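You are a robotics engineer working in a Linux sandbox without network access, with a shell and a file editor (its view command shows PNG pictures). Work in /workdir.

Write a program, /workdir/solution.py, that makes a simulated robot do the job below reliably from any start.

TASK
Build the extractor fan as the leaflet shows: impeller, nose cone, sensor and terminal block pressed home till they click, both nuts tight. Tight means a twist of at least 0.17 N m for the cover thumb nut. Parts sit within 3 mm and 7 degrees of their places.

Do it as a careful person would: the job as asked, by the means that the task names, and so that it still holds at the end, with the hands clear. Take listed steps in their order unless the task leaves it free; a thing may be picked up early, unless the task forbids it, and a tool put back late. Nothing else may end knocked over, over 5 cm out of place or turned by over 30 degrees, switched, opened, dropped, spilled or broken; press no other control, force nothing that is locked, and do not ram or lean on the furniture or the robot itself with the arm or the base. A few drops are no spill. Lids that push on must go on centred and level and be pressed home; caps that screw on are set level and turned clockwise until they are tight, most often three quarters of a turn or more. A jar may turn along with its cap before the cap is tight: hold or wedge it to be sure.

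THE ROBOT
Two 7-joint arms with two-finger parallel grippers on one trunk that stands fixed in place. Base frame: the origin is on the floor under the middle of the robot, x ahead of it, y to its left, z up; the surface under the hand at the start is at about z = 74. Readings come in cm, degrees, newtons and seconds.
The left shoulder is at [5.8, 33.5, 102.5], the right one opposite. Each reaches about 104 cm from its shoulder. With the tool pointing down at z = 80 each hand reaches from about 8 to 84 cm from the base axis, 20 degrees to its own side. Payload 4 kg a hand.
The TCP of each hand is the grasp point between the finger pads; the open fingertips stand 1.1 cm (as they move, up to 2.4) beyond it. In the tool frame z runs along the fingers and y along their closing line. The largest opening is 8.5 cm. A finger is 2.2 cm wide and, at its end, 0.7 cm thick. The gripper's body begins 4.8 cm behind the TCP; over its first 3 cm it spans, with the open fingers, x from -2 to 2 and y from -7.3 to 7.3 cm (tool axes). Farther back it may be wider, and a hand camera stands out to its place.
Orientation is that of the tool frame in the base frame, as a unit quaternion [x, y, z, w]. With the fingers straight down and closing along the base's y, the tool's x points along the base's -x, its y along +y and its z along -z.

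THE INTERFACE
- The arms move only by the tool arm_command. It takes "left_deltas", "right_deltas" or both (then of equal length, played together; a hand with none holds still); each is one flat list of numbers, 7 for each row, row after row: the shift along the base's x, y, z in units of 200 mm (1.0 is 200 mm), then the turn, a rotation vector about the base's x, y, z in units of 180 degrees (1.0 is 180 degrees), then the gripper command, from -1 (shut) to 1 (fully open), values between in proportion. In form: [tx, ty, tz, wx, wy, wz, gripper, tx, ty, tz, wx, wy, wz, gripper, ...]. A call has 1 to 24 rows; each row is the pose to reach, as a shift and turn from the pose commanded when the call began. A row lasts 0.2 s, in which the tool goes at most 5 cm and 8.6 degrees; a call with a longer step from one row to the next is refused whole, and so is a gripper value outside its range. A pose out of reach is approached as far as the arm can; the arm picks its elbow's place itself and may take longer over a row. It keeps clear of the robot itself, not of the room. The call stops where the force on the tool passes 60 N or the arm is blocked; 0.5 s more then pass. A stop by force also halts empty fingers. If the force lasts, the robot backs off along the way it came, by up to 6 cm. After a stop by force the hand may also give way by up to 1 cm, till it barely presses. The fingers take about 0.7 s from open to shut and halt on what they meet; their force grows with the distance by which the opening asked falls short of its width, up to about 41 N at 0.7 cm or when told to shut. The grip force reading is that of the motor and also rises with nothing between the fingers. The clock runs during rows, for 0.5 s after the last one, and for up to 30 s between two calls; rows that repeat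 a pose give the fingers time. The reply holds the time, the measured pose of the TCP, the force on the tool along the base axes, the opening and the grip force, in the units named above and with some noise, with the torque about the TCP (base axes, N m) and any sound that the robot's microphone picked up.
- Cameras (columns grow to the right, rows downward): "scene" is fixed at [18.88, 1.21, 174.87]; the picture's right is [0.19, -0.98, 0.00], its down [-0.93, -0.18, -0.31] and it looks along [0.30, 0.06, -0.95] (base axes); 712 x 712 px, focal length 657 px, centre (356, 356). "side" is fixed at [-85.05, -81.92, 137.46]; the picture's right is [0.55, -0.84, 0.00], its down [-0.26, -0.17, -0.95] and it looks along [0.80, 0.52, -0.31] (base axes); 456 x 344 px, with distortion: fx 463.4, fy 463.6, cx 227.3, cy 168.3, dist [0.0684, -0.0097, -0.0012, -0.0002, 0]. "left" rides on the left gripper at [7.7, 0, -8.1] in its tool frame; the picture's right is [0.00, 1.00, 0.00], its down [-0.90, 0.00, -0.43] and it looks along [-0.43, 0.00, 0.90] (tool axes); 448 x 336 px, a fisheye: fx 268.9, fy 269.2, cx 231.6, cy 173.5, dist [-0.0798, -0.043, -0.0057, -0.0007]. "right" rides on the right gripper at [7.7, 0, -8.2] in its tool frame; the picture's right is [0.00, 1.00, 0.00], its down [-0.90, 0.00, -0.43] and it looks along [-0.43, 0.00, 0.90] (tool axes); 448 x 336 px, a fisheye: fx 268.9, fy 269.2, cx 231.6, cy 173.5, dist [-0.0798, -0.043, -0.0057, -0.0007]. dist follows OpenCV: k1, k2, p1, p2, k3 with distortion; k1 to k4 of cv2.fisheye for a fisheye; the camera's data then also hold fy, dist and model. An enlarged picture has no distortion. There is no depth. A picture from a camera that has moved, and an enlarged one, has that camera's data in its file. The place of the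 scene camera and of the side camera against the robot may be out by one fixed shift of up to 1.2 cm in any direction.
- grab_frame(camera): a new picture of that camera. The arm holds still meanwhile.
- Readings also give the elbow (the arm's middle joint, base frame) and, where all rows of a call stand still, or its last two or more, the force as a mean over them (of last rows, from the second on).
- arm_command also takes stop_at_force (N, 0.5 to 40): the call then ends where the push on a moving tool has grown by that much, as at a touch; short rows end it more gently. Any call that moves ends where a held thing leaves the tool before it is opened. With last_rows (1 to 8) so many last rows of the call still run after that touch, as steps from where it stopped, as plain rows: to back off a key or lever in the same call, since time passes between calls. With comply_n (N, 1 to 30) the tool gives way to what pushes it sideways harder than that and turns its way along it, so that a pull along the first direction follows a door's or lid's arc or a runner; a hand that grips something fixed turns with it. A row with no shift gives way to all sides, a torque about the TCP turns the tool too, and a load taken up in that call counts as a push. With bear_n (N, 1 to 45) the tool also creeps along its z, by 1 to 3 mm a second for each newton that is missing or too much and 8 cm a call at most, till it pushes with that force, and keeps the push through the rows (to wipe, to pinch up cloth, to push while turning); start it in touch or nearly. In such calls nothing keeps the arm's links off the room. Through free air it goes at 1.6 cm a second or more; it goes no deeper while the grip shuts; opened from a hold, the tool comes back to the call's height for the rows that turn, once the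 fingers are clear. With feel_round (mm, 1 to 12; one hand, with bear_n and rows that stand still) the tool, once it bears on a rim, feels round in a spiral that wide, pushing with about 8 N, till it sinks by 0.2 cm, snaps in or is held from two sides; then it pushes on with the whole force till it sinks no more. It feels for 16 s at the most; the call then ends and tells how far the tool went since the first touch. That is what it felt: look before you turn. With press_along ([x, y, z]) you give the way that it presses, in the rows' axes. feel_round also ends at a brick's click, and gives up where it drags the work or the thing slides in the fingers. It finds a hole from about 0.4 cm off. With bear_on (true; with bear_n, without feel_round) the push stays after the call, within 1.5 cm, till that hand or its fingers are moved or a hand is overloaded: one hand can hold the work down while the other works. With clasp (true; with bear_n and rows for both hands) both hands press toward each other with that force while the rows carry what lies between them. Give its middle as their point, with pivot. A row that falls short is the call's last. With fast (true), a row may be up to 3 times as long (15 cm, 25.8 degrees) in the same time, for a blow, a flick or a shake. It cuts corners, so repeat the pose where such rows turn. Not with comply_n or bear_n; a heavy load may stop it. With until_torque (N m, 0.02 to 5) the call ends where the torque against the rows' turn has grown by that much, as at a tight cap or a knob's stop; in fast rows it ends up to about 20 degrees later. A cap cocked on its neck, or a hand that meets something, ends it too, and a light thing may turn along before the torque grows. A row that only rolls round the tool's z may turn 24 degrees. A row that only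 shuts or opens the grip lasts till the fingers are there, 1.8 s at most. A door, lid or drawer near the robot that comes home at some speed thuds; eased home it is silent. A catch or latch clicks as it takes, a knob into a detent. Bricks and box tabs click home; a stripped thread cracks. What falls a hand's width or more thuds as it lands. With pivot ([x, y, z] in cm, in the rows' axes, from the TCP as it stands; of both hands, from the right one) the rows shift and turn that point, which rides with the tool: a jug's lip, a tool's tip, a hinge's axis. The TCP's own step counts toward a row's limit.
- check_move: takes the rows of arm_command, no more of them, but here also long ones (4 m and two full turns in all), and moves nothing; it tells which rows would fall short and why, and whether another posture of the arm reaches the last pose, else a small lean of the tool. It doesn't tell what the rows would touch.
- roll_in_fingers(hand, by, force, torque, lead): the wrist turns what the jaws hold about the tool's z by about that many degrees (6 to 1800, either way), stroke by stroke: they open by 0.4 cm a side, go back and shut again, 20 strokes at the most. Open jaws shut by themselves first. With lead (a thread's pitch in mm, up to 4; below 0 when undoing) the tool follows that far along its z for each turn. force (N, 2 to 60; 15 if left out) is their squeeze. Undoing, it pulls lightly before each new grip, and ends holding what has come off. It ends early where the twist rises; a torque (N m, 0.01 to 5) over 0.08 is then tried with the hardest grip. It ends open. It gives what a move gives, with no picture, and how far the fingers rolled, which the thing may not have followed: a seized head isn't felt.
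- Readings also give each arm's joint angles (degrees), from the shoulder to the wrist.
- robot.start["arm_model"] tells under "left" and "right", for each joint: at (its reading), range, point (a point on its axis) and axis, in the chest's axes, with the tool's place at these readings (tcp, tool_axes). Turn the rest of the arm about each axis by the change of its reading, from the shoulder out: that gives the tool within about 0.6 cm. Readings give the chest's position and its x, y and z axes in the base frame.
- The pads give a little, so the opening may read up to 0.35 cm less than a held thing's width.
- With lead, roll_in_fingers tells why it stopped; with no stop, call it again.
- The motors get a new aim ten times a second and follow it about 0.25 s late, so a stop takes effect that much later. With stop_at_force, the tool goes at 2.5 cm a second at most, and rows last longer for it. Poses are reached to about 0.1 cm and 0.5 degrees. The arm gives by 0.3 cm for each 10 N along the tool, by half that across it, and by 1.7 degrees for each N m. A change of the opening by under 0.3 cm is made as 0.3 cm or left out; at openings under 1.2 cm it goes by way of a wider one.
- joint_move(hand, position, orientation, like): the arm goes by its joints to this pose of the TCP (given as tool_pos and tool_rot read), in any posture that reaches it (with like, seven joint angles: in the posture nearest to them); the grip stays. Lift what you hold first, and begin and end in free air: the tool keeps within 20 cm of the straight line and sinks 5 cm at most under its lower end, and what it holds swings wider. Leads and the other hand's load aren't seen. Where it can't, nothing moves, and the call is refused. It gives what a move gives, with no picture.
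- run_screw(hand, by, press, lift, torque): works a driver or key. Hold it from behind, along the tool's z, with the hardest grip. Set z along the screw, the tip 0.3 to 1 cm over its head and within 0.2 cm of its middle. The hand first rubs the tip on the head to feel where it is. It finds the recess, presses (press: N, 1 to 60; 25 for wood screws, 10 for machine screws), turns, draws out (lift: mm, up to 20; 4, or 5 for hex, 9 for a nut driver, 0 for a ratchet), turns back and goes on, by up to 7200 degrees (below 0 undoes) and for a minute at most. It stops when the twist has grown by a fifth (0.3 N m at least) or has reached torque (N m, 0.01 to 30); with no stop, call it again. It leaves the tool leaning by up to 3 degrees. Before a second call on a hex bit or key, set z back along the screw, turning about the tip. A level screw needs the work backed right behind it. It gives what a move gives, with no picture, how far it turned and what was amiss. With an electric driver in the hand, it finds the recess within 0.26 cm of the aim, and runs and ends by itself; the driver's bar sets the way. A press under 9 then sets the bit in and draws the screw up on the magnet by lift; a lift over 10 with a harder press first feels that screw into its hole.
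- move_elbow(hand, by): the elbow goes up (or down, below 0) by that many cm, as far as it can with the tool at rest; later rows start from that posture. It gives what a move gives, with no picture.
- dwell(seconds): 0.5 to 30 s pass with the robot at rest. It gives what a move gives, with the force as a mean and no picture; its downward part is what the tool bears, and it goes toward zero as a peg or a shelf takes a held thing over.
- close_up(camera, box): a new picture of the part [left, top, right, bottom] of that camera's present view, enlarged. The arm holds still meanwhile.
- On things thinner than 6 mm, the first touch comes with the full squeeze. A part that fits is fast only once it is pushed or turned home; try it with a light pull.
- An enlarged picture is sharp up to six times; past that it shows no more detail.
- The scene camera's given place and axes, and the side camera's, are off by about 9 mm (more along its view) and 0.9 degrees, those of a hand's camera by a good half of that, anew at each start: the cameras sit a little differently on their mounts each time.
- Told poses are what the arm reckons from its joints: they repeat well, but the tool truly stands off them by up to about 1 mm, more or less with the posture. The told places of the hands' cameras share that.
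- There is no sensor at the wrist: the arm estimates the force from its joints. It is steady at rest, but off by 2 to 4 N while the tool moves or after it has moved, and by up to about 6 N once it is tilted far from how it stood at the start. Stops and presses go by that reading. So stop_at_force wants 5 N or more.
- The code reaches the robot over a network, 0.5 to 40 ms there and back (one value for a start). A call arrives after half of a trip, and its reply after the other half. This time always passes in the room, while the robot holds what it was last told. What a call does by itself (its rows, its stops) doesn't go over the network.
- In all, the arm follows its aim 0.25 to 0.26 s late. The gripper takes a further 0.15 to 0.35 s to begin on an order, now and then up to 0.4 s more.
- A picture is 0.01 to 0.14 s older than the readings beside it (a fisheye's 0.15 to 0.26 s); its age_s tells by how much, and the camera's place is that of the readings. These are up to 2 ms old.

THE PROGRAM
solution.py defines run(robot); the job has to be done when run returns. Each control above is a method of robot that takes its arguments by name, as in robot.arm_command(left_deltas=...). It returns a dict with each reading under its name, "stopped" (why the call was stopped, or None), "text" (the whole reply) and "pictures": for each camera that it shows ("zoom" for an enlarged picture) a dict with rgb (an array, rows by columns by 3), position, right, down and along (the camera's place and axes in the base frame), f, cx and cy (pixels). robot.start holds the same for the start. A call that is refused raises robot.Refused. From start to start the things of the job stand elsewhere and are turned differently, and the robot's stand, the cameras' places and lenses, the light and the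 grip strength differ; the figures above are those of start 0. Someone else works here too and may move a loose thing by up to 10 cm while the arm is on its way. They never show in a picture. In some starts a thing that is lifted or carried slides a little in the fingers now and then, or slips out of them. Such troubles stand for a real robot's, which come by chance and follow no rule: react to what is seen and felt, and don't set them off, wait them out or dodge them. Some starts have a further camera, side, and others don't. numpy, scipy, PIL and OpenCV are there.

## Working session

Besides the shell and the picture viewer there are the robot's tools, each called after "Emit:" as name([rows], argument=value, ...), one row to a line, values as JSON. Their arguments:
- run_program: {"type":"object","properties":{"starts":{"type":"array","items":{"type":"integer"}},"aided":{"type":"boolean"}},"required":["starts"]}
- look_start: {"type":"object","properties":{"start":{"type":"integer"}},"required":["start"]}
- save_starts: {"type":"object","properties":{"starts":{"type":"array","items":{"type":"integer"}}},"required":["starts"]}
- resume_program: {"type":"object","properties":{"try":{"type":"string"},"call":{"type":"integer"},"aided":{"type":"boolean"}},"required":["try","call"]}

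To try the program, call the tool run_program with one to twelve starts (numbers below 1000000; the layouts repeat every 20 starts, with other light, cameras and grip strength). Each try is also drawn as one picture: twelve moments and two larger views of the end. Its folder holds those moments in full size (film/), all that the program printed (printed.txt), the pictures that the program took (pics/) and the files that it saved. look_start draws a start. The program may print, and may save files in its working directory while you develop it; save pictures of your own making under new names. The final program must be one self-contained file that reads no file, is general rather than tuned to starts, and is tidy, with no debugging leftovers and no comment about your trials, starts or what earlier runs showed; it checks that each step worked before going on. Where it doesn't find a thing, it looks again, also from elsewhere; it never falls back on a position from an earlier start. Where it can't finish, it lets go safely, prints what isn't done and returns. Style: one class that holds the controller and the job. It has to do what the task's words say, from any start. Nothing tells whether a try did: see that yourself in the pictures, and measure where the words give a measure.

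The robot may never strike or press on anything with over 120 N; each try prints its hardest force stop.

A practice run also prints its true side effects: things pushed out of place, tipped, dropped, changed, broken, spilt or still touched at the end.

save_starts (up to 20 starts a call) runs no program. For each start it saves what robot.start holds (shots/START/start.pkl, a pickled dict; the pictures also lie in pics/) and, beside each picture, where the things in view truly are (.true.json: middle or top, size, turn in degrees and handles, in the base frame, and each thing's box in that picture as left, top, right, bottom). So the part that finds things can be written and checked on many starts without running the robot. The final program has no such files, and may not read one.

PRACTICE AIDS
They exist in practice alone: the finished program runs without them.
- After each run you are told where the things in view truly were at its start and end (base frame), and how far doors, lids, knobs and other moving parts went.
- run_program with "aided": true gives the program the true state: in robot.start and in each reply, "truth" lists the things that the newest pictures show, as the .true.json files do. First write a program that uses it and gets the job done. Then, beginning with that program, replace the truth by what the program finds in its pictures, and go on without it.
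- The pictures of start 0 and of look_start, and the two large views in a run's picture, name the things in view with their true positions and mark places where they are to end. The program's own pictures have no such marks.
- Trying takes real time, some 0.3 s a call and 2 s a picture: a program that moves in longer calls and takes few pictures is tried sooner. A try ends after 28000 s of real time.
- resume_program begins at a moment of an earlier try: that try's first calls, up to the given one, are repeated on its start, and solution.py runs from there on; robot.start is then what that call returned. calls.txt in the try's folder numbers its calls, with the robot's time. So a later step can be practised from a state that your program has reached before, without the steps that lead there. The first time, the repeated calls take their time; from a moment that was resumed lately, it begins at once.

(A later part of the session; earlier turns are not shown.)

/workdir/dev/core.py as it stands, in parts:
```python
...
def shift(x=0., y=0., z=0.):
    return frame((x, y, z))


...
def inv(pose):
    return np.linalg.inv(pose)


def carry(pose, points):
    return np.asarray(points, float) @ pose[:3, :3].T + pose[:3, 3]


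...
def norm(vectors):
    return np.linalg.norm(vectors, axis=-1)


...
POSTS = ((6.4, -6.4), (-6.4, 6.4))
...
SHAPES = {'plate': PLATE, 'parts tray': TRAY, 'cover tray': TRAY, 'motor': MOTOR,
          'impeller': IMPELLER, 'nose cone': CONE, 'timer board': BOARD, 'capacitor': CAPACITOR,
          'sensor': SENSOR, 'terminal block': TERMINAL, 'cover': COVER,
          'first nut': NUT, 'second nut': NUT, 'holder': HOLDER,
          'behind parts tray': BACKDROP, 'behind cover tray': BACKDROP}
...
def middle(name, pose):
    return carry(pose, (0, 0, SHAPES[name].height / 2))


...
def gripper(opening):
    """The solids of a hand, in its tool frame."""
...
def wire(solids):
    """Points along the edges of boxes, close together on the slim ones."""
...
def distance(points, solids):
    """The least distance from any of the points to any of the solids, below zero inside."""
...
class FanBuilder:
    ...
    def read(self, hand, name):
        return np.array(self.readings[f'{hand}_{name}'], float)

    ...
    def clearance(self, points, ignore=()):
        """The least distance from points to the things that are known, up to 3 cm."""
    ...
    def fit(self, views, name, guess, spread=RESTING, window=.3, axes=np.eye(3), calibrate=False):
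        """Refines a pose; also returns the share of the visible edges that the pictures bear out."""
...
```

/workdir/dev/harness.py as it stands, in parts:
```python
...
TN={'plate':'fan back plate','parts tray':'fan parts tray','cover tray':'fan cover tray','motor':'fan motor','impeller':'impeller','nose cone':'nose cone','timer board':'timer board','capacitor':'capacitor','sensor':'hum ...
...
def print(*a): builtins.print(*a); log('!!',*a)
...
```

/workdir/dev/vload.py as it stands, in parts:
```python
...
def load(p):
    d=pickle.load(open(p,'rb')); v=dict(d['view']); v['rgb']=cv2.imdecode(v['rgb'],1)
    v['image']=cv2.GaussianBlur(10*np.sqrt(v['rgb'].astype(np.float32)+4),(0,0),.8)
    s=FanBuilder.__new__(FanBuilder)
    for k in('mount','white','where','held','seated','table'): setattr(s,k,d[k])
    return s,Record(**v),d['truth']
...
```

```bash
cd /workdir; grep -n "nut" runs/046_start113/log.txt | grep -v "^.*# scan\[<genexpr\|fit\[<genexpr" | cut -c1-170 | head -50; echo; sed -n 233,400p runs/046_start108/log.txt | grep -v "scan\[<genexpr\|fit\[<genexpr\|dwell\|close_up" | cut -c1-170 | head -40
```

```text
79:# fit[take_stock] first nut 0.81 [0.05 0.   0.  ] [0.  0.  0.1] | err[-0.1  -0.15 -0.07] yaw=-174.0 tilt=0 foot=74.4
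81:# fit[take_stock] second nut 0.84 [ 0.1  -0.01  0.  ] [-0.  0. -0.] | err[-0.04 -0.06 -0.07] yaw=162.0 tilt=0 foot=74.4
599:# MARK install first nut 356 t 634.10 cpu 108.76
600:# choose present right first nut seating_grasps 0.70 open 3.90 hd 0 lean 0 strain 0.08
601:# choose pick right first nut seating_grasps 0.70 open 3.90 hd 0 lean 0 strain 0.08
605:# fit[pick] first nut LOST 0.24 | err[-3.5   8.65 -0.07] yaw=-136.0 tilt=180 foot=74.4
606:!! Trouble: the first nut is not where it was.
621:# fit[take_stock] second nut 0.76 [ 0.09  0.02 -0.  ] [-0.   0.  -3.7] | err[ 0.06  0.04 -0.07] yaw=-136.0 tilt=180 foot=74.4
623:# MARK install first nut 368 t 659.50 cpu 118.19
724:# EXAMINE first nut [ 41.   -19.65  75.43] True [(0.77, 0)] rest [(0.72, 1.0)] | err[-0.02 -0.05 -0.06] yaw=162.0 tilt=0 foot=74.4 my tilt 0
725:# choose present right first nut seating_grasps 1.61 open 3.90 hd 2 lean 0 strain 0.04
726:# choose pick right first nut seating_grasps 1.61 open 3.90 hd 2 lean 0 strain 0.04
730:# fit[pick] first nut 0.82 [-0.01 -0.02  0.  ] [-0.  -0.   1.7] | err[-0.03 -0.08 -0.06] yaw=162.0 tilt=0 foot=74.4
736:# fit[pick] first nut 0.88 [ 0.01 -0.04  0.  ] [-0.  0. -0.] | err[-0.02 -0.09 -0.06] yaw=163.0 tilt=0 foot=74.4
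743:# fit[check_load] first nut 0.91 [-0.01 -0.01 -0.  ] [0.  0.2 0. ] | err[ 0.02 -0.14 -0.09] yaw=176.0 tilt=0 foot=83.6
744:# LOAD first nut | err[ 0.02 -0.14 -0.09] yaw=176.0 tilt=0 foot=83.6
752:# UNWIND-no: WIGGLE first nut sank 0.30
763:# fit[standing_proud] first nut 0.90 [0.02 0.02 0.75] [-0.7  1.1 -4.2] | err[-0.03  0.    0.09] yaw=176.0 tilt=0 foot=81.9
764:# fit[standing_proud] first nut 0.87 [0.02 0.02 0.15] [-0.7  0.9 -3.3] | err[-0.03  0.    0.08] yaw=176.0 tilt=0 foot=81.9
776:# fit[standing_proud] first nut 0.90 [0.03 0.02 0.52] [-0.5  1.3 -4.8] | err[0.05 0.03 0.16] yaw=-5.0 tilt=0 foot=81.6
777:# fit[standing_proud] first nut 0.90 [ 0.03  0.02 -0.09] [-0.4  1.2 -4.1] | err[0.05 0.03 0.15] yaw=-5.0 tilt=0 foot=81.6
789:# fit[standing_proud] first nut 0.85 [0.02 0.02 0.24] [-0.8  1.  -2.7] | err[-0.03 -0.03  0.08] yaw=174.0 tilt=0 foot=81.4
790:# fit[standing_proud] first nut 0.85 [ 0.02  0.03 -0.34] [-1.1  1.1 -2.6] | err[-0.02 -0.03  0.1 ] yaw=174.0 tilt=0 foot=81.4
801:# fit[standing_proud] first nut 0.91 [0.02 0.03 0.19] [-1.1  0.8 -2.5] | err[0.01 0.02 0.13] yaw=-115.0 tilt=0 foot=81.3
802:# fit[standing_proud] first nut 0.84 [ 0.02  0.03 -0.43] [-0.9  0.7  2.8] | err[0.01 0.01 0.11] yaw=-115.0 tilt=0 foot=81.3
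810:# nut end | err[-0.01 -0.02 -0.06] yaw=-131.0 tilt=0 foot=81.3 | err[ 0.01 -0.05 -0.09] yaw=-88.0 tilt=0 foot=74.5
812:# MARK install second nut 444 t 935.50 cpu 136.46
813:# choose present right second nut seating_grasps 2.19 open 3.90 hd 71 lean 12 strain 0.00
814:# choose pick right second nut seating_grasps 2.19 open 3.90 hd 71 lean 12 strain 0.00
818:# fit[pick] second nut 0.61 [ 0.04  0.15 -0.  ] [-0.  -0.   1.2] | err[ 0.1   0.19 -0.07] yaw=-136.0 tilt=180 foot=74.4
822:!! Trouble: the fingers missed the second nut.
837:# MARK install second nut 459 t 966.00 cpu 145.73
938:# EXAMINE second nut [ 47.96 -19.26  75.43] True [(0.76, 0)] rest [(0.7, -1.0)] | err[-0.09 -0.09 -0.06] yaw=-135.0 tilt=180 foot=74.4 my tilt 180
939:# choose present right second nut turning_grasps 0.47 open 3.79 hd 75 lean -30 strain 0.04
940:# choose pick right second nut turning_grasps 0.47 open 3.79 hd 75 lean -30 strain 0.04
944:# fit[pick] second nut 0.76 [ 0.01 -0.02  0.01] [-0.   0.  -8.9] | err[-0.08 -0.1  -0.06] yaw=-135.0 tilt=180 foot=74.4
950:# fit[pick] second nut 0.89 [ 0.03 -0.01  0.  ] [-0. -0.  0.] | err[-0.04 -0.12 -0.05] yaw=-134.0 tilt=180 foot=74.4
957:# choose present right second nut turning_grasps 0.60 open 3.79 hd -90 lean -30 strain 0.25
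958:# choose pick right second nut turning_grasps 0.60 open 3.79 hd -90 lean -30 strain 0.25
962:# fit[pick] second nut 0.81 [-0.3   0.09  0.  ] [-0.  -0.   1.5] | err[-0.02  0.01 -0.14] yaw=0.0 tilt=90 foot=73.9
968:# fit[pick] second nut 0.78 [-0.02 -0.01  0.01] [-0.  -0.  -0.4] | err[-0.07  0.01 -0.13] yaw=1.0 tilt=90 foot=73.9
975:# choose present right second nut seating_grasps 2.28 open 3.90 hd 73 lean 12 strain 0.00
976:# choose pick right second nut seating_grasps 2.28 open 3.90 hd 73 lean 12 strain 0.00
981:# fit[pick] second nut 0.65 [0.04 0.   0.  ] [ 0.  0. -4.] | err[ 0.03 -0.08 -0.07] yaw=-55.0 tilt=0 foot=74.4
987:# fit[pick] second nut 0.59 [0.03 0.03 0.  ] [ 0. -0. -0.] | err[-0.02 -0.05 -0.07] yaw=-55.0 tilt=1 foot=74.4
995:# fit[check_load] second nut 0.66 [-0.   -0.01 -0.  ] [0.  0.1 0.2] | err[ 0.02 -0.12 -0.06] yaw=-77.0 tilt=1 foot=83.6
996:# LOAD second nut | err[ 0.02 -0.12 -0.06] yaw=-77.0 tilt=1 foot=83.6
1016:# fit[standing_proud] second nut 0.87 [0.01 0.01 0.67] [-0.1  0.1  2.1] | err[0.17 0.05 0.11] yaw=-77.0 tilt=0 foot=81.9
1017:# fit[standing_proud] second nut 0.90 [0.01 0.01 0.08] [-0.2  0.1 -1.4] | err[0.17 0.06 0.11] yaw=-77.0 tilt=0 foot=81.9
1029:# fit[standing_proud] second nut 0.85 [0.02 0.01 0.44] [-0.1  0.4 -0.6] | err[0.08 0.05 0.17] yaw=102.0 tilt=0 foot=81.6

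!! Trouble: the timer board is not in its seat.
155 arm_command {'left_deltas': 1} t=273.1 pos=[41.5, -4.61, 82.88] F=[1.3, 1.9, -1.4] T=[-0.26, 0.16, -0.06] w=6.77 g=0.0 q=[-112.6, -47.9, -141.9, 84.7, -27.5, 59.8, 73
156 arm_command {'left_deltas': 4} t=274.5 pos=[41.47, -4.62, 86.98] F=[0.6, 0.1, 1.0] T=[-0.06, 0.04, -0.08] w=6.77 g=0.1 q=[-111.6, -44.9, -139.9, 82.4, -25.8, 65.0, 72
157 arm_command {'left_deltas': 16} t=278.2 pos=[35.86, 2.26, 107.33] F=[-0.2, 0.4, 0.4] T=[-0.13, -0.05, -0.03] w=8.52 g=0.1 q=[-73.7, -28.3, -94.7, 90.7, -23.3, 74.0, -
# scan[find_plate] plate [0.6 0.2] | err[-0.1  -0.09  0.13] yaw=-98.0 tilt=0 foot=74.0
# fit[find_plate] plate 0.82 [0.12 0.   0.  ] [-0.  -0.  -0.2] | err[ 0.03 -0.09  0.13] yaw=-98.0 tilt=0 foot=74.0
160 arm_command {'left_deltas': 11} t=287.6 pos=[37.65, 27.46, 107.25] F=[-0.8, -1.4, 2.2] T=[0.12, -0.18, 0.29] w=8.52 g=0.0 q=[-50.8, -12.4, -49.4, 109.4, -10.9, 65.0, 
# scan[look_again] parts tray [0.96 0.64] | err[ 0.07  0.07 -0.03] yaw=-85.0 tilt=0 foot=74.0
# fit[look_again] parts tray 1.00 [ 0.01 -0.02 -0.01] [-0.  -0.  -0.6] | err[ 0.08  0.04 -0.04] yaw=-85.0 tilt=0 foot=74.0
# fit[take_stock] terminal block 0.63 [ 0.01 -0.05 -0.  ] [ 0.  -0.  -1.8] | err[ 0.09 -0.1   0.06] yaw=147.0 tilt=90 foot=74.4
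# fit[take_stock] capacitor 0.25 [-0.07 -0.02  0.  ] [-0.  -0.  -6.3] | err[ 0.01 -0.08  0.08] yaw=-113.0 tilt=0 foot=74.4
# fit[take_stock] sensor 0.90 [-0.01  0.06 -0.  ] [ 0.  -0.  -0.1] | err[ 0.07 -0.1   0.06] yaw=-65.0 tilt=90 foot=74.4
# MARK install timer board 163 t 296.70 cpu 76.28
164 arm_command {'left_deltas': 14} t=300.1 pos=[36.13, -4.25, 107.21] F=[-0.3, 0.0, 1.5] T=[-0.13, 0.03, 0.14] w=8.52 g=0.1 q=[-80.1, -33.3, -103.3, 80.7, -25.8, 78.1, -
167 arm_command {'left_deltas': 15} t=311.8 pos=[58.4, -9.7, 83.48] F=[0.0, -0.5, 0.4] T=[-0.01, 0.0, 0.06] w=8.52 g=0.1 q=[-128.2, -68.7, -125.3, 40.7, -49.5, 85.9, -27.
170 arm_command {'left_deltas': 8} t=315.3 pos=[50.92, -6.41, 83.53] F=[-2.0, -1.0, -0.2] T=[0.27, -0.59, 0.02] w=8.52 g=0.1 q=[-119.2, -57.5, -130.8, 68.0, -42.4, 71.9, 
173 arm_command {'left_deltas': 5} t=318.3 pos=[50.64, -14.77, 87.43] F=[-1.2, -0.7, -0.1] T=[-0.02, -0.21, 0.14] w=8.52 g=0.1 q=[-120.4, -61.0, -134.5, 46.9, -38.7, 83.3
# EXAMINE timer board [ 55.21 -10.29  76.18] False [(0.33, 0)] rest [(0.2, -0.0)]
176 arm_command {'left_deltas': 10} t=333.9 pos=[44.82, -4.06, 84.03] F=[-0.5, -1.2, 0.9] T=[0.14, -0.21, 0.12] w=8.52 g=0.2 q=[-108.9, -54.4, -121.6, 83.1, -48.0, 69.2, 
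179 arm_command {'left_deltas': 14} t=338.6 pos=[41.76, 2.01, 83.99] F=[-2.2, -1.5, 0.8] T=[0.22, -0.59, 0.12] w=8.52 g=0.1 q=[-116.1, -41.5, -138.6, 97.3, -33.0, 53.8, 7
182 arm_command {'left_deltas': 5} t=341.4 pos=[41.08, -7.53, 84.0] F=[0.1, 0.6, -0.2] T=[-0.03, 0.11, 0.01] w=8.52 g=0.0 q=[-113.3, -46.7, -143.9, 83.3, -29.6, 59.8, 72.
```

```bash
cd /workdir; sed -n 400,560p runs/046_start108/log.txt | grep -v "scan\[<genexpr\|fit\[<genexpr\|dwell\|close_up" | cut -c1-190 | head -14; grep -i "timer" runs/046_start108/log.txt | tail -3 | cut -c1-200; sed -n 205,222p runs/046_start108/log.txt | cut -c1-190; ls runs/046_start108/*0154* runs/046_start108/*0146*;  sed -n 560,600p runs/046_start113/log.txt | cut -c1-170
```

```text
# EXAMINE timer board [41.54 -4.29 76.68] True [(0.76, 0)] rest [(0.63, 1.0)] | err[ 0.09 -0.11  0.02] yaw=-98.0 tilt=5 foot=74.5 my tilt 5
# fit[standing_proud] timer board 0.88 [ 0.05 -0.1  -0.17] [2.7 0.5 0.9] | err[ 0.09 -0.09 -0.1 ] yaw=-98.0 tilt=5 foot=74.5
# fit[standing_proud] timer board 0.31 [ 0.04 -0.1   0.39] [ 1.7  1.1 -4.7] | err[ 0.08 -0.09  1.07] yaw=-98.0 tilt=5 foot=74.5
# MARK install capacitor 186 t 364.80 cpu 118.08
187 arm_command {'left_deltas': 17} t=369.0 pos=[51.26, 25.47, 83.65] F=[-0.2, -1.9, 0.7] T=[0.13, -0.15, 0.18] w=8.52 g=0.2 q=[-139.0, -46.6, -123.2, 99.9, -45.0, 59.4, 42.5]
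# fit[find_top] capacitor 1.00 [-0.01  0.   -0.  ] [ 0.   0.  -1.2] | err[ 0.   -0.07  0.08] yaw=-113.0 tilt=0 foot=74.4
# marks 0.96
# choose present left capacitor seating_grasps 0.74 open 3.20 hd -68 lean 0 strain 0.00
# choose pick left capacitor seating_grasps 0.74 open 3.20 hd -68 lean 0 strain 0.00
190 arm_command {'left_deltas': 10} t=374.3 pos=[47.95, 25.99, 82.17] F=[0.0, -0.9, 3.0] T=[0.08, -0.2, 0.1] w=3.25 g=0.1 q=[-145.4, -39.2, -137.8, 107.6, -35.5, 46.9, 94.3]
# fit[pick] capacitor 0.99 [ 0.04  0.   -0.  ] [ 0.   0.  -1.1] | err[ 0.04 -0.07  0.08] yaw=-113.0 tilt=0 foot=74.4
193 arm_command {'left_deltas': 1} t=376.1 pos=[47.97, 25.99, 82.18] F=[-0.3, -1.1, 3.0] T=[0.12, -0.24, 0.09] w=3.25 g=0.0 q=[-145.4, -39.3, -137.7, 107.6, -35.5, 47.0, 94.2]
194 arm_command {'left_deltas': 9, 'stop_at_force': 10} t=378.4 pos=[48.04, 26.01, 78.84] F=[0.0, -1.5, 1.5] T=[0.19, -0.15, 0.19] w=3.25 g=0.0 q=[-147.3, -42.8, -140.4, 108.8, -39.5, 42.8, 
195 arm_command {'left_deltas': 1} t=379.7 pos=[48.05, 26.01, 78.85] F=[0.2, -1.3, 1.6] T=[0.16, -0.16, 0.19] w=1.77 g=49.5 q=[-147.3, -42.8, -140.4, 108.9, -39.5, 42.8, 97.5]
# EXAMINE timer board [41.54 -4.29 76.68] True [(0.76, 0)] rest [(0.63, 1.0)] | err[ 0.09 -0.11  0.02] yaw=-98.0 tilt=5 foot=74.5 my tilt 5
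# fit[standing_proud] timer board 0.88 [ 0.05 -0.1  -0.17] [2.7 0.5 0.9] | err[ 0.09 -0.09 -0.1 ] yaw=-98.0 tilt=5 foot=74.5
# fit[standing_proud] timer board 0.31 [ 0.04 -0.1   0.39] [ 1.7  1.1 -4.7] | err[ 0.08 -0.09  1.07] yaw=-98.0 tilt=5 foot=74.5
# fit[pick] timer board 0.99 [ 0.08 -0.04 -0.01] [ 0.   0.  -0.8] | err[ 0.06 -0.08  0.07] yaw=-85.0 tilt=0 foot=74.4
136 arm_command {'left_deltas': 1} t=245.7 pos=[50.16, 22.63, 82.24] F=[0.2, -1.9, -0.1] T=[0.18, -0.01, 0.17] w=6.44 g=0.0 q=[-147.7, -39.5, -146.2, 102.1, -28.8, 47.3, 100.6]
137 arm_command {'left_deltas': 9, 'stop_at_force': 10} t=248.1 pos=[50.1, 22.55, 79.11] F=[0.6, 0.3, 2.2] T=[-0.11, 0.0, 0.27] w=6.44 g=0.1 q=[-147.1, -43.3, -145.2, 103.4, -34.2, 44.2, 105
138 arm_command {'left_deltas': 1} t=249.9 pos=[50.09, 22.55, 79.13] F=[0.7, 0.4, 2.3] T=[-0.12, 0.01, 0.27] w=5.0 g=49.0 q=[-147.1, -43.3, -145.2, 103.4, -34.2, 44.2, 105.0]
139 dwell {'seconds': 0.5}
140 close_up {'camera': 'left', 'box': [162, 131, 310, 281]}
# fit[pick] timer board 0.84 [ 0.01  0.02 -0.  ] [-0.   0.   0.5] | err[ 0.03 -0.06  0.07] yaw=-85.0 tilt=0 foot=74.4
141 arm_command {'left_deltas': 3} t=252.1 pos=[50.14, 22.59, 81.1] F=[-1.2, -1.5, -0.6] T=[0.14, -0.24, -0.05] w=5.0 g=49.4 q=[-146.1, -41.4, -143.5, 102.6, -32.6, 46.9, 103.8]
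142 dwell {'seconds': 0.5}
# MARK insert 142 t 253.10 cpu 62.01
143 arm_command {'left_deltas': 14} t=256.6 pos=[45.81, 9.2, 87.04] F=[0.8, 1.6, 2.4] T=[-0.19, 0.1, 0.07] w=5.0 g=49.7 q=[-119.0, -41.9, -126.1, 96.8, -37.9, 61.2, 36.6]
144 arm_command {'left_deltas': 13} t=259.7 pos=[41.58, -4.3, 84.35] F=[0.6, -0.2, 1.1] T=[0.0, 0.0, 0.21] w=5.0 g=49.2 q=[-115.6, -44.0, -144.6, 87.8, -28.5, 57.6, 77.1]
145 dwell {'seconds': 0.5}
146 close_up {'camera': 'left', 'box': [163, 131, 310, 280]}
# fit[check_load] timer board 0.28 [0.07 0.01 0.01] [ 0.  -0.4 -0.6] | err[ 0.01 -0.16  0.76] yaw=-98.0 tilt=0 foot=79.0
# fit[check_load] timer board 0.69 [-0.08  0.01  0.56] [0.1 4.6 0.7] | err[ 0.03 -0.01  0.2 ] yaw=-98.0 tilt=0 foot=79.0
# LOAD timer board | err[ 0.03 -0.01  0.2 ] yaw=-98.0 tilt=0 foot=79.0
147 close_up {'camera': 'left', 'box': [162, 87, 311, 236]}
runs/046_start108/d0146.jpg
runs/046_start108/d0154.jpg
runs/046_start108/view0146.pkl
runs/046_start108/view0154.pkl
329 arm_command {'left_deltas': 1} t=588.3 pos=[46.99, 12.74, 78.72] F=[0.5, 2.1, 0.6] T=[-0.23, 0.21, 0.1] w=3.69 g=0.2 q=[-14.0, 73.7, -82.1, 101.8, 75.2, 79.1, 92.7]
330 arm_command {'left_deltas': 3} t=589.4 pos=[47.01, 12.79, 81.45] F=[0.9, 1.7, -1.7] T=[-0.1, 0.14, 0.22] w=3.69 g=0.0 q=[-14.4, 71.0, -83.9, 100.8, 72.0, 80.6, 94.1]
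331 dwell {'seconds': 0.5}
# MARK install cover 331 t 590.40 cpu 106.44
# choose present right cover seating_grasps 0.74 open 4.80 hd -12 lean 0 strain 0.00
# choose pick right cover seating_grasps 0.74 open 4.80 hd -12 lean 0 strain 0.00
332 arm_command {'left_deltas': 16} t=594.4 pos=[42.65, 26.73, 94.53] F=[1.4, 0.3, 2.1] T=[-0.01, 0.12, 0.14] w=8.47 g=0.1 q=[-41.9, 46.6, -89.1, 107.4, 48.1, 76.9, 32.4]
333 arm_command {'left_deltas': 15} t=597.9 pos=[38.0, 41.92, 105.68] F=[0.9, 1.0, 0.5] T=[-0.16, 0.0, 0.17] w=8.47 g=0.1 q=[-80.2, 22.6, -87.5, 99.3, 22.9, 80.2, -11.0]
334 arm_command {'right_deltas': 18} t=602.1 pos=[58.6, -13.64, 86.43] F=[0.9, -1.0, -0.1] T=[0.08, 0.21, 0.01] w=4.83 g=0.1 q=[-4.0, 53.6, -50.3, 75.1, 41.1, 70.1, -59.8
335 dwell {'seconds': 0.5}
336 close_up {'camera': 'right', 'box': [81, 24, 375, 318]}
# fit[pick] cover 0.95 [-0.01  0.01  0.01] [0. 0. 0.] | err[-0.01 -0.06 -0.08] yaw=-102.0 tilt=0 foot=74.4
337 arm_command {'right_deltas': 1} t=604.0 pos=[58.6, -13.66, 86.49] F=[0.9, -0.6, 0.4] T=[0.05, 0.25, 0.06] w=4.83 g=0.0 q=[-4.1, 53.5, -50.3, 75.3, 41.2, 69.9, -59.8]
338 arm_command {'right_deltas': 8, 'stop_at_force': 10} t=606.1 pos=[58.61, -13.66, 83.65] F=[1.5, 0.2, 0.0] T=[-0.09, 0.19, 0.01] w=4.83 g=0.1 q=[-3.9, 55.1, -48.7, 77.
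339 arm_command {'right_deltas': 1} t=607.9 pos=[58.61, -13.67, 83.66] F=[0.8, -0.7, 0.2] T=[-0.04, 0.02, -0.12] w=3.38 g=39.9 q=[-3.9, 55.1, -48.7, 77.6, 42.4, 65.8, -60
340 dwell {'seconds': 0.5}
341 close_up {'camera': 'right', 'box': [77, 27, 380, 336]}
# fit[pick] cover 0.93 [-0.01 -0.03  0.01] [ 0.  0. -0.] | err[-0.02 -0.08 -0.07] yaw=-102.0 tilt=0 foot=74.4
342 arm_command {'right_deltas': 3} t=610.1 pos=[58.61, -13.74, 85.7] F=[-0.9, 0.5, -3.5] T=[-0.04, -0.25, -0.04] w=3.38 g=39.2 q=[-4.1, 53.5, -49.3, 76.5, 41.0, 67.9, -5
343 dwell {'seconds': 0.5}
# MARK insert 343 t 611.10 cpu 107.04
344 arm_command {'right_deltas': 13} t=614.6 pos=[54.22, -3.07, 93.16] F=[1.1, -0.7, -1.4] T=[0.17, 0.23, 0.0] w=3.38 g=40.3 q=[7.9, 50.1, -53.0, 68.5, 38.7, 78.5, -63.3]
345 arm_command {'right_deltas': 12} t=617.5 pos=[47.26, 12.85, 93.16] F=[0.1, 0.0, -1.4] T=[-0.02, 0.08, -0.05] w=3.38 g=40.1 q=[29.5, 55.3, -50.3, 54.7, 39.6, 83.8, -66
346 dwell {'seconds': 0.5}
347 close_up {'camera': 'right', 'box': [77, 27, 380, 336]}
# fit[check_load] cover 0.95 [-0.    0.   -0.01] [ 0.  -0.2  0. ] | err[-0.   -0.15 -0.06] yaw=-88.0 tilt=0 foot=83.9
# LOAD cover | err[-0.   -0.15 -0.06] yaw=-88.0 tilt=0 foot=83.9
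348 close_up {'camera': 'right', 'box': [144, 5, 314, 175]}
# fit[check_plate] plate 0.88 [-0.04 -0.08  0.  ] [-0.  -0.1  0.3] | err[ 0.02 -0.12  0.01] yaw=-88.0 tilt=0 foot=74.0
349 arm_command {'right_deltas': 3} t=621.0 pos=[53.31, 13.0, 92.95] F=[0.6, 1.0, 0.0] T=[-0.25, 0.18, 0.0] w=3.38 g=39.9 q=[31.5, 61.5, -49.3, 38.6, 41.9, 90.7, -57.8]
350 arm_command {'right_deltas': 20, 'stop_at_force': 8} t=625.5 pos=[53.21, 12.94, 85.47] F=[0.2, -0.4, -0.8] T=[0.01, 0.17, 0.11] w=3.38 g=39.8 q=[29.3, 65.0, -48.7, 47
351 arm_command {'right_deltas': 14, 'stop_at_force': 8} t=628.8 pos=[53.23, 13.07, 83.77] F=[0.0, -1.5, 5.1] T=[-0.05, 0.24, 0.02] w=3.38 g=39.5 q=[29.2, 65.9, -48.0, 48
352 arm_command {'right_deltas': 1} t=630.7 pos=[53.23, 13.07, 83.77] F=[0.9, -0.5, 0.7] T=[-0.06, 0.21, -0.05] w=4.07 g=0.0 q=[29.2, 65.9, -48.0, 48.3, 43.8, 79.1, -61.7
353 arm_command {'right_deltas': 3} t=631.9 pos=[53.22, 13.03, 86.47] F=[-0.2, -0.4, -1.9] T=[-0.14, 0.08, -0.08] w=4.07 g=0.0 q=[29.7, 64.2, -48.0, 46.4, 42.7, 81.9, -60
354 dwell {'seconds': 0.5}
355 close_up {'camera': 'right', 'box': [82, 26, 376, 319]}
# fit[standing_proud] cover 0.96 [0.01 0.03 0.08] [-0.3  0.2 -0.2] | err[-0.07 -0.09 -0.01] yaw=-88.0 tilt=0 foot=74.5
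# fit[standing_proud] cover 0.96 [ 0.01  0.03 -0.52] [-0.3  0.2 -0.2] | err[-0.07 -0.09 -0.01] yaw=-88.0 tilt=0 foot=74.5
356 dwell {'seconds': 0.5}
# MARK install first nut 356 t 634.10 cpu 108.76
# choose present right first nut seating_grasps 0.70 open 3.90 hd 0 lean 0 strain 0.08
```

View /workdir/runs/046_start108/d0154.jpg

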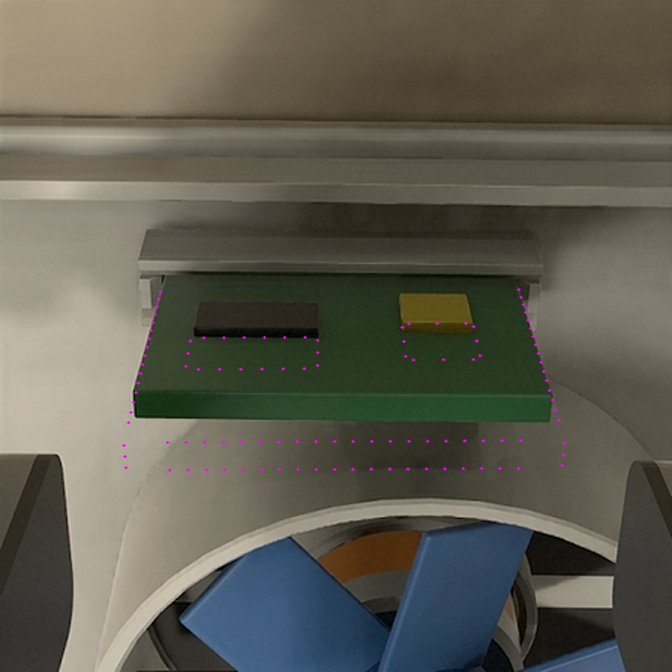

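```bash
cd /workdir/dev; cat vload.py | head -40; cat > g19.py <<'EOF'
"""every check_load that went to the second fit: compare hypotheses"""
from vload import *
import re,glob
for log in sorted(glob.glob('/workdir/runs/0[34]*/log.txt')):
    L=open(log).read().split('\n')
    for i,l in enumerate(L):
        if l.startswith('# fit[check_load]') and L[i+1].startswith('# fit[check_load]'):
            print(log.split('/')[-2],L[i-1].split()[0],l[18:],'\n        ',L[i+1][18:])
EOF
python3 g19.py; sed -n 354,385p ../runs/046_start113/log.txt | cut -c1-190
```

```text
import sys,pickle,cv2,numpy as np
sys.path[:0]=['/workdir/dev']
import core; from core import *
np.set_printoptions(precision=2,suppress=True,linewidth=200,legacy='1.25')
def load(p):
    d=pickle.load(open(p,'rb')); v=dict(d['view']); v['rgb']=cv2.imdecode(v['rgb'],1)
    v['image']=cv2.GaussianBlur(10*np.sqrt(v['rgb'].astype(np.float32)+4),(0,0),.8)
    s=FanBuilder.__new__(FanBuilder)
    for k in('mount','white','where','held','seated','table'): setattr(s,k,d[k])
    return s,Record(**v),d['truth']
def draw(s,view,items,scale=1.5):
    im=cv2.resize((255*(view.rgb/255)**.7).astype(np.uint8),None,fx=scale,fy=scale,interpolation=cv2.INTER_CUBIC)
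    for nm,ps in items:
        E=outline(SHAPES[nm],carry(inv(ps),s.camera(view)[:3,3])); P=carry(ps,E[:,:3]); P=P[s.in_sight(view,P,nm)]
        for u in (s.project(view,P)[0]+.5)*scale-.5: cv2.circle(im,tuple(np.round(u*16).astype(int)),16,(255,0,255),-1,cv2.LINE_AA,4)
    return im
033_start13 477 first nut 0.80 [-0.13 -0.01  0.  ] [ 0.1 -0.2  0. ] | err[ 0.07 -0.06 -0.3 ] yaw=14.0 tilt=2 foot=83.9 
         first nut 0.77 [-0.13 -0.01 -0.03] [ 0.1 -1.   0. ] | err[ 0.06 -0.05 -0.26] yaw=14.0 tilt=2 foot=83.9
033_start13 539 second nut 0.76 [-0.13 -0.02 -0.  ] [-0.  -0.2  0. ] | err[ 0.05 -0.01 -0.27] yaw=-46.0 tilt=0 foot=83.6 
         second nut 0.74 [-0.09 -0.01 -0.07] [-0.1 -0.5  0.4] | err[-0.    0.   -0.21] yaw=-46.0 tilt=0 foot=83.6
034_start19 147 timer board 0.45 [ 0.15 -0.03  0.  ] [ 0.  -0.1  0.2] | err[ 0.04 -0.06  0.63] yaw=-83.0 tilt=0 foot=79.1 
         timer board 0.72 [-0.04  0.02  0.55] [-0.1  2.7 -0.1] | err[-0.02  0.13  0.08] yaw=-83.0 tilt=0 foot=79.1
040_start23 449 motor 0.73 [0.11 0.   0.  ] [-0.  -0.2  0. ] | err[ 0.16 -0.11  0.28] yaw=9.0 tilt=0 foot=79.4 
         motor 0.85 [0.   0.   0.23] [ 0.1  0.3 -0. ] | err[ 0.05 -0.11  0.06] yaw=9.0 tilt=0 foot=79.4
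046_start104 75 motor 0.72 [ 0.31 -0.02 -0.  ] [-0.2 -0.1 -0. ] | err[ 0.06  0.14 -0.16] yaw=68.0 tilt=2 foot=79.8 
         motor 0.90 [ 0.38 -0.01 -0.16] [-0.5 -1.5 -0.2] | err[ 0.06  0.07 -0.01] yaw=68.0 tilt=2 foot=79.8
046_start106 249 sensor 0.72 [0.13 0.02 0.  ] [ 0.2 -0.1  0.8] | err[-0.12 -0.21  0.34] yaw=98.0 tilt=0 foot=79.4 
         sensor 0.98 [-0.17 -0.01  0.52] [-0.3  0.9  0.6] | err[-0.13  0.09 -0.17] yaw=98.0 tilt=0 foot=79.4
046_start106 323 terminal block 0.57 [0.21 0.02 0.  ] [ 0.1 -0.5 -1.5] | err[-0.29 -0.12  0.26] yaw=100.0 tilt=0 foot=79.5 
         terminal block 0.82 [-0.    0.    0.37] [ 0.   0.9 -1.6] | err[-0.   -0.08 -0.06] yaw=100.0 tilt=0 foot=79.5
046_start108 146 timer board 0.28 [0.07 0.01 0.01] [ 0.  -0.4 -0.6] | err[ 0.01 -0.16  0.76] yaw=-98.0 tilt=0 foot=79.0 
         timer board 0.69 [-0.08  0.01  0.56] [0.1 4.6 0.7] | err[ 0.03 -0.01  0.2 ] yaw=-98.0 tilt=0 foot=79.0
046_start109 249 sensor 0.69 [0.16 0.05 0.  ] [ 0.1 -0.2  0.4] | err[ 0.03 -0.15  0.25] yaw=-90.0 tilt=0 foot=79.5 
         sensor 0.95 [-0.15  0.03  0.58] [-0.1  3.6  0.3] | err[ 0.05  0.16 -0.32] yaw=-90.0 tilt=0 foot=79.5
!! Trouble: the fingers met something at the terminal block.
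238 arm_command {'left_deltas': 1} t=407.9 pos=[58.13, 29.59, 77.6] F=[1.3, 1.3, 2.0] T=[-0.13, 0.35, 0.23] w=4.64 g=0.1 q=[-6.8, 67.4, -53.3, 79.5, 70.5, 87.5, 24.3]
239 arm_command {'left_deltas': 4} t=409.3 pos=[57.97, 30.09, 81.18] F=[0.1, 1.1, 0.5] T=[-0.03, -0.01, 0.16] w=4.64 g=0.1 q=[-6.7, 64.1, -53.6, 78.8, 68.2, 90.5, 26.6]
240 arm_command {'left_deltas': 16} t=413.0 pos=[47.7, 12.85, 107.28] F=[0.9, 1.4, -0.9] T=[-0.04, 0.09, 0.02] w=8.51 g=0.1 q=[-14.2, 23.6, -65.3, 87.9, 33.0, 74.0, -54.7]
241 dwell {'seconds': 0.5}
242 close_up {'camera': 'left', 'box': [126, 23, 340, 245]}
# scan[find_plate] plate [0.6  0.21] | err[0.17 0.13 0.11] yaw=-88.0 tilt=0 foot=74.0
# fit[find_plate] plate 0.78 [-0.1  -0.11  0.  ] [-0.  -0.  -0.7] | err[0.07 0.01 0.11] yaw=-88.0 tilt=0 foot=74.0
243 arm_command {'left_deltas': 12} t=422.8 pos=[48.94, 39.99, 107.27] F=[0.6, -0.4, 1.0] T=[0.06, -0.1, 0.15] w=8.51 g=0.1 q=[-66.4, 22.8, -77.5, 93.5, 25.9, 68.4, -14.2]
244 dwell {'seconds': 0.5}
245 close_up {'camera': 'left', 'box': [127, 23, 341, 244]}
# scan[look_again] parts tray [0.99 0.7 ] | err[ 0.17  0.27 -0.05] yaw=-79.0 tilt=0 foot=74.0
# fit[look_again] parts tray 1.00 [ 0.01  0.01 -0.01] [ 0.  -0.   1.1] | err[ 0.18  0.28 -0.06] yaw=-79.0 tilt=0 foot=74.0
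# scan[<genexpr>] terminal block [1.76 1.01 0.48] | err[-0.02 -0.02  0.04] yaw=6.0 tilt=90 foot=74.4
246 dwell {'seconds': 0.5}
# MARK install terminal block 246 t 427.70 cpu 81.26
247 arm_command {'left_deltas': 5} t=429.3 pos=[52.33, 31.13, 107.26] F=[0.8, 1.0, -0.3] T=[-0.03, 0.05, 0.1] w=8.51 g=0.0 q=[-44.8, 24.4, -69.9, 89.1, 29.6, 70.5, -28.0]
248 dwell {'seconds': 0.5}
249 close_up {'camera': 'left', 'box': [127, 23, 341, 244]}
# scan[<genexpr>] terminal block [0.84 0.82 0.58] | err[-0.    0.8   0.95] yaw=6.0 tilt=90 foot=74.4
# scan[<genexpr>] terminal block [1.76 1.17 1.05] | err[ 0.1  -0.    0.91] yaw=6.0 tilt=90 foot=74.4
# scan[<genexpr>] terminal block [1.63 0.76 0.41] | err[ 0.2  -0.    0.04] yaw=6.0 tilt=90 foot=74.4
# scan[<genexpr>] terminal block [0.82 0.72 0.59] | err[0.9  0.1  0.94] yaw=6.0 tilt=90 foot=74.4
250 arm_command {'left_deltas': 12} t=438.8 pos=[60.15, 33.56, 83.26] F=[0.3, -1.1, 1.0] T=[0.29, 0.06, 0.23] w=8.51 g=0.1 q=[-22.4, 50.8, -40.6, 82.1, 35.3, 60.4, -72.9]
251 dwell {'seconds': 0.5}
252 close_up {'camera': 'left', 'box': [186, 161, 287, 263]}
253 arm_command {'left_deltas': 8} t=442.2 pos=[52.18, 31.4, 83.23] F=[0.5, 2.4, 1.6] T=[-0.21, 0.07, 0.18] w=8.51 g=0.2 q=[-30.5, 48.5, -54.3, 99.5, 46.4, 57.2, -38.9]
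254 dwell {'seconds': 0.5}
255 close_up {'camera': 'left', 'box': [176, 40, 293, 155]}
256 arm_command {'left_deltas': 8} t=445.6 pos=[59.88, 28.45, 83.2] F=[0.3, 2.2, 0.8] T=[-0.41, 0.02, 0.16] w=8.51 g=0.1 q=[-25.1, 60.2, -62.5, 81.7, 54.3, 71.2, 9.6]
257 dwell {'seconds': 0.5}
258 close_up {'camera': 'left', 'box': [185, 162, 286, 264]}
```

View /workdir/runs/046_start113/d0235.jpg

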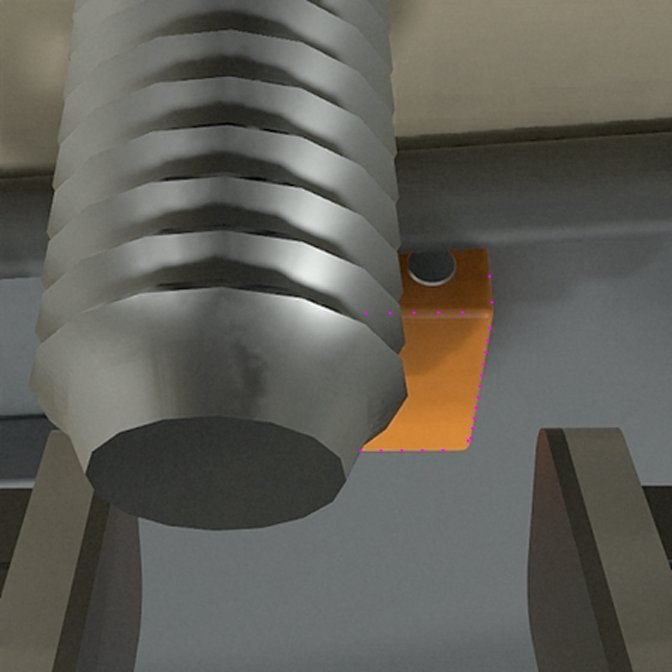

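```bash
cd /workdir/dev; cat > g20.py <<'EOF'
from vload import *
s,v,T=load('/workdir/runs/046_start113/view0235.pkl')
tool=v.tool.copy(); tips=[(x,y,z) for x,y in POSTS for z in (7,8.3)]
for p in ([58.19,28.67,79.64],[58.14,29.59,77.6]):
    tool[:3,3]=p; loc=carry(inv(tool)@s.where['plate'],tips); print(loc, distance(loc,gripper(3.65)), s.clearance(carry(tool,wire(gripper(3.65))),['terminal block']))
print()
for run,n in (('033_start13',477),('034_start19',147),('040_start23',449),('046_start104',75),('046_start106',249),('046_start106',323),('046_start108',146),('046_start109',249)):
    try: s,v,T=load(f'/workdir/runs/{run}/view{n:04d}.pkl')
    except Exception as e: print(run,e); continue
    from g13 import TN
    ld=next(l for l in s.held.values() if l); name=ld.name
    known=v.tool@ld.pose; ax=v.tool[:3,:3]
    t=min(T['nuts'] if 'nut' in name else [T[TN[name]]],key=lambda t:norm(middle(name,known)-t['centre']))
    def show(tag,r): print(run,name,tag,round(r[1],2),middle(name,r[0])-t['centre'],'foot err',r[0][:3,3]-(np.array(t['centre'])-(0,0,SHAPES[name].height/2)),'tilt',round(np.degrees(np.arccos(r[0][2,2])),1),t['tilt'])
    show('known',(known,0))
    show('old',s.fit([v],name,known,(.1,.05,.5,.5,5,2),.8,ax))
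    for d in (0,.3,.6,.9):
        for sp in ((.1,.05,.3,.5,1,2),):
            show(f'slide {d}',s.fit([v],name,shift(z=-d)@known,sp,.3,ax))
EOF
python3 g20.py
```

```text
[[ 17.56  13.38 -11.76]
 [ 16.91  13.38 -12.89]
 [  7.34  -0.34  -5.86]
 [  6.69  -0.35  -6.98]] 1.3163712533523917 1.495324635859687
[[ 17.34  13.42 -13.99]
 [ 16.69  13.42 -15.11]
 [  7.12  -0.31  -8.08]
 [  6.47  -0.31  -9.21]] -0.9110509267848759 0.019184359097863535

033_start13 first nut known 0 [-0.04  0.02 -0.29] foot err [-0.04  0.02 -0.29] tilt 0.3 2
033_start13 first nut old 0.92 [-0.08  0.06 -0.05] foot err [-0.08  0.05 -0.05] tilt 0.2 2
033_start13 first nut slide 0 0.92 [-0.08  0.06 -0.05] foot err [-0.08  0.05 -0.05] tilt 0.2 2
033_start13 first nut slide 0.3 0.94 [-0.06  0.05 -0.07] foot err [-0.06  0.05 -0.07] tilt 0.2 2
033_start13 first nut slide 0.6 0.48 [-0.19  0.11 -1.2 ] foot err [-0.19  0.1  -1.2 ] tilt 0.5 2
033_start13 first nut slide 0.9 0.47 [-0.17  0.09 -1.26] foot err [-0.17  0.08 -1.26] tilt 0.5 2
034_start19 timer board known 0 [0.   0.09 0.63] foot err [-0.    0.1   0.63] tilt 0.2 0
034_start19 timer board old 0.73 [-0.02  0.13  0.08] foot err [-0.01  0.03  0.08] tilt 2.6 0
034_start19 timer board slide 0 0.57 [-0.02  0.11  0.39] foot err [-0.02  0.1   0.39] tilt 0.4 0
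034_start19 timer board slide 0.3 0.95 [-0.02  0.11 -0.04] foot err [-0.02  0.1  -0.04] tilt 0.1 0
034_start19 timer board slide 0.6 0.95 [-0.02  0.11 -0.04] foot err [-0.02  0.1  -0.04] tilt 0.1 0
034_start19 timer board slide 0.9 0.95 [-0.02  0.11 -0.04] foot err [-0.02  0.11 -0.04] tilt 0.1 0
040_start23 motor known 0 [ 0.05 -0.11  0.29] foot err [ 0.05 -0.11  0.29] tilt 0.1 0
040_start23 motor old 0.85 [ 0.05 -0.11  0.05] foot err [ 0.05 -0.11  0.05] tilt 0.2 0
040_start23 motor slide 0 0.85 [ 0.05 -0.11  0.06] foot err [ 0.05 -0.11  0.06] tilt 0.2 0
040_start23 motor slide 0.3 0.85 [ 0.05 -0.11  0.05] foot err [ 0.05 -0.11  0.05] tilt 0.2 0
040_start23 motor slide 0.6 0.85 [ 0.04 -0.11  0.05] foot err [ 0.05 -0.11  0.05] tilt 0.2 0
040_start23 motor slide 0.9 0.45 [ 0.08 -0.11 -0.46] foot err [ 0.09 -0.12 -0.46] tilt 0.3 0
046_start104 motor known 0 [-0.04  0.43 -0.17] foot err [-0.04  0.44 -0.17] tilt 0.2 2
046_start104 motor old 0.9 [ 0.06  0.07 -0.01] foot err [ 0.03  0.12 -0.01] tilt 1.8 2
046_start104 motor slide 0 0.9 [ 0.06  0.07 -0.  ] foot err [ 0.04  0.11 -0.  ] tilt 1.6 2
046_start104 motor slide 0.3 0.9 [ 0.06  0.07 -0.  ] foot err [ 0.04  0.11 -0.  ] tilt 1.6 2
046_start104 motor slide 0.6 0.9 [ 0.06  0.07 -0.01] foot err [ 0.04  0.12 -0.01] tilt 1.6 2
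046_start104 motor slide 0.9 0.51 [ 0.05  0.11 -0.68] foot err [ 0.03  0.12 -0.68] tilt 0.8 2
046_start106 sensor known 0 [-0.11 -0.08  0.35] foot err [-0.12 -0.07  0.35] tilt 0.1 0
046_start106 sensor old 0.95 [-0.13  0.08 -0.16] foot err [-0.14  0.06 -0.16] tilt 0.7 0
046_start106 sensor slide 0 0.91 [-0.13  0.02 -0.07] foot err [-0.14  0.02 -0.07] tilt 0.3 0
046_start106 sensor slide 0.3 0.91 [-0.13  0.07 -0.13] foot err [-0.14  0.05 -0.13] tilt 0.6 0
046_start106 sensor slide 0.6 0.95 [-0.13  0.08 -0.15] foot err [-0.14  0.06 -0.15] tilt 0.7 0
046_start106 sensor slide 0.9 0.78 [-0.13 -0.01 -0.55] foot err [-0.13 -0.01 -0.55] tilt 0.3 0
046_start106 terminal block known 0 [-0.08 -0.1   0.3 ] foot err [-0.08 -0.1   0.3 ] tilt 0.3 0
046_start106 terminal block old 0.82 [-0.01 -0.08 -0.06] foot err [-0.02 -0.1  -0.06] tilt 1.0 0
046_start106 terminal block slide 0 0.82 [-0.01 -0.08 -0.05] foot err [-0.03 -0.1  -0.05] tilt 1.0 0
046_start106 terminal block slide 0.3 0.82 [-0.01 -0.08 -0.05] foot err [-0.03 -0.1  -0.05] tilt 1.0 0
046_start106 terminal block slide 0.6 0.82 [-0.01 -0.08 -0.05] foot err [-0.03 -0.1  -0.05] tilt 1.0 0
046_start106 terminal block slide 0.9 0.62 [-0.08 -0.11 -0.55] foot err [-0.07 -0.12 -0.55] tilt 0.7 0
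046_start108 timer board known 0 [ 0.02 -0.09  0.77] foot err [ 0.02 -0.09  0.77] tilt 0.2 0
046_start108 timer board old 0.68 [ 0.03 -0.01  0.2 ] foot err [ 0.01 -0.17  0.21] tilt 4.4 0
046_start108 timer board slide 0 0.51 [ 0.02 -0.06  0.47] foot err [ 0.02 -0.07  0.47] tilt 0.2 0
046_start108 timer board slide 0.3 0.67 [ 0.02 -0.03  0.22] foot err [ 0.01 -0.18  0.23] tilt 4.2 0
046_start108 timer board slide 0.6 0.92 [ 0.02 -0.06  0.01] foot err [ 0.02 -0.06  0.01] tilt 0.1 0
046_start108 timer board slide 0.9 0.93 [ 0.02 -0.06  0.01] foot err [ 0.02 -0.06  0.01] tilt 0.1 0
046_start109 sensor known 0 [0.08 0.01 0.25] foot err [0.08 0.01 0.25] tilt 0.2 0
046_start109 sensor old 0.95 [ 0.05  0.15 -0.32] foot err [ 0.05  0.05 -0.32] tilt 3.5 0
046_start109 sensor slide 0 0.95 [ 0.05  0.17 -0.26] foot err [ 0.05  0.15 -0.26] tilt 0.7 0
046_start109 sensor slide 0.3 0.95 [ 0.05  0.17 -0.26] foot err [ 0.05  0.15 -0.26] tilt 0.8 0
046_start109 sensor slide 0.6 0.95 [ 0.05  0.19 -0.29] foot err [ 0.05  0.16 -0.29] tilt 0.9 0
046_start109 sensor slide 0.9 0.59 [ 0.05  0.08 -0.76] foot err [ 0.05  0.07 -0.76] tilt 0.6 0
```

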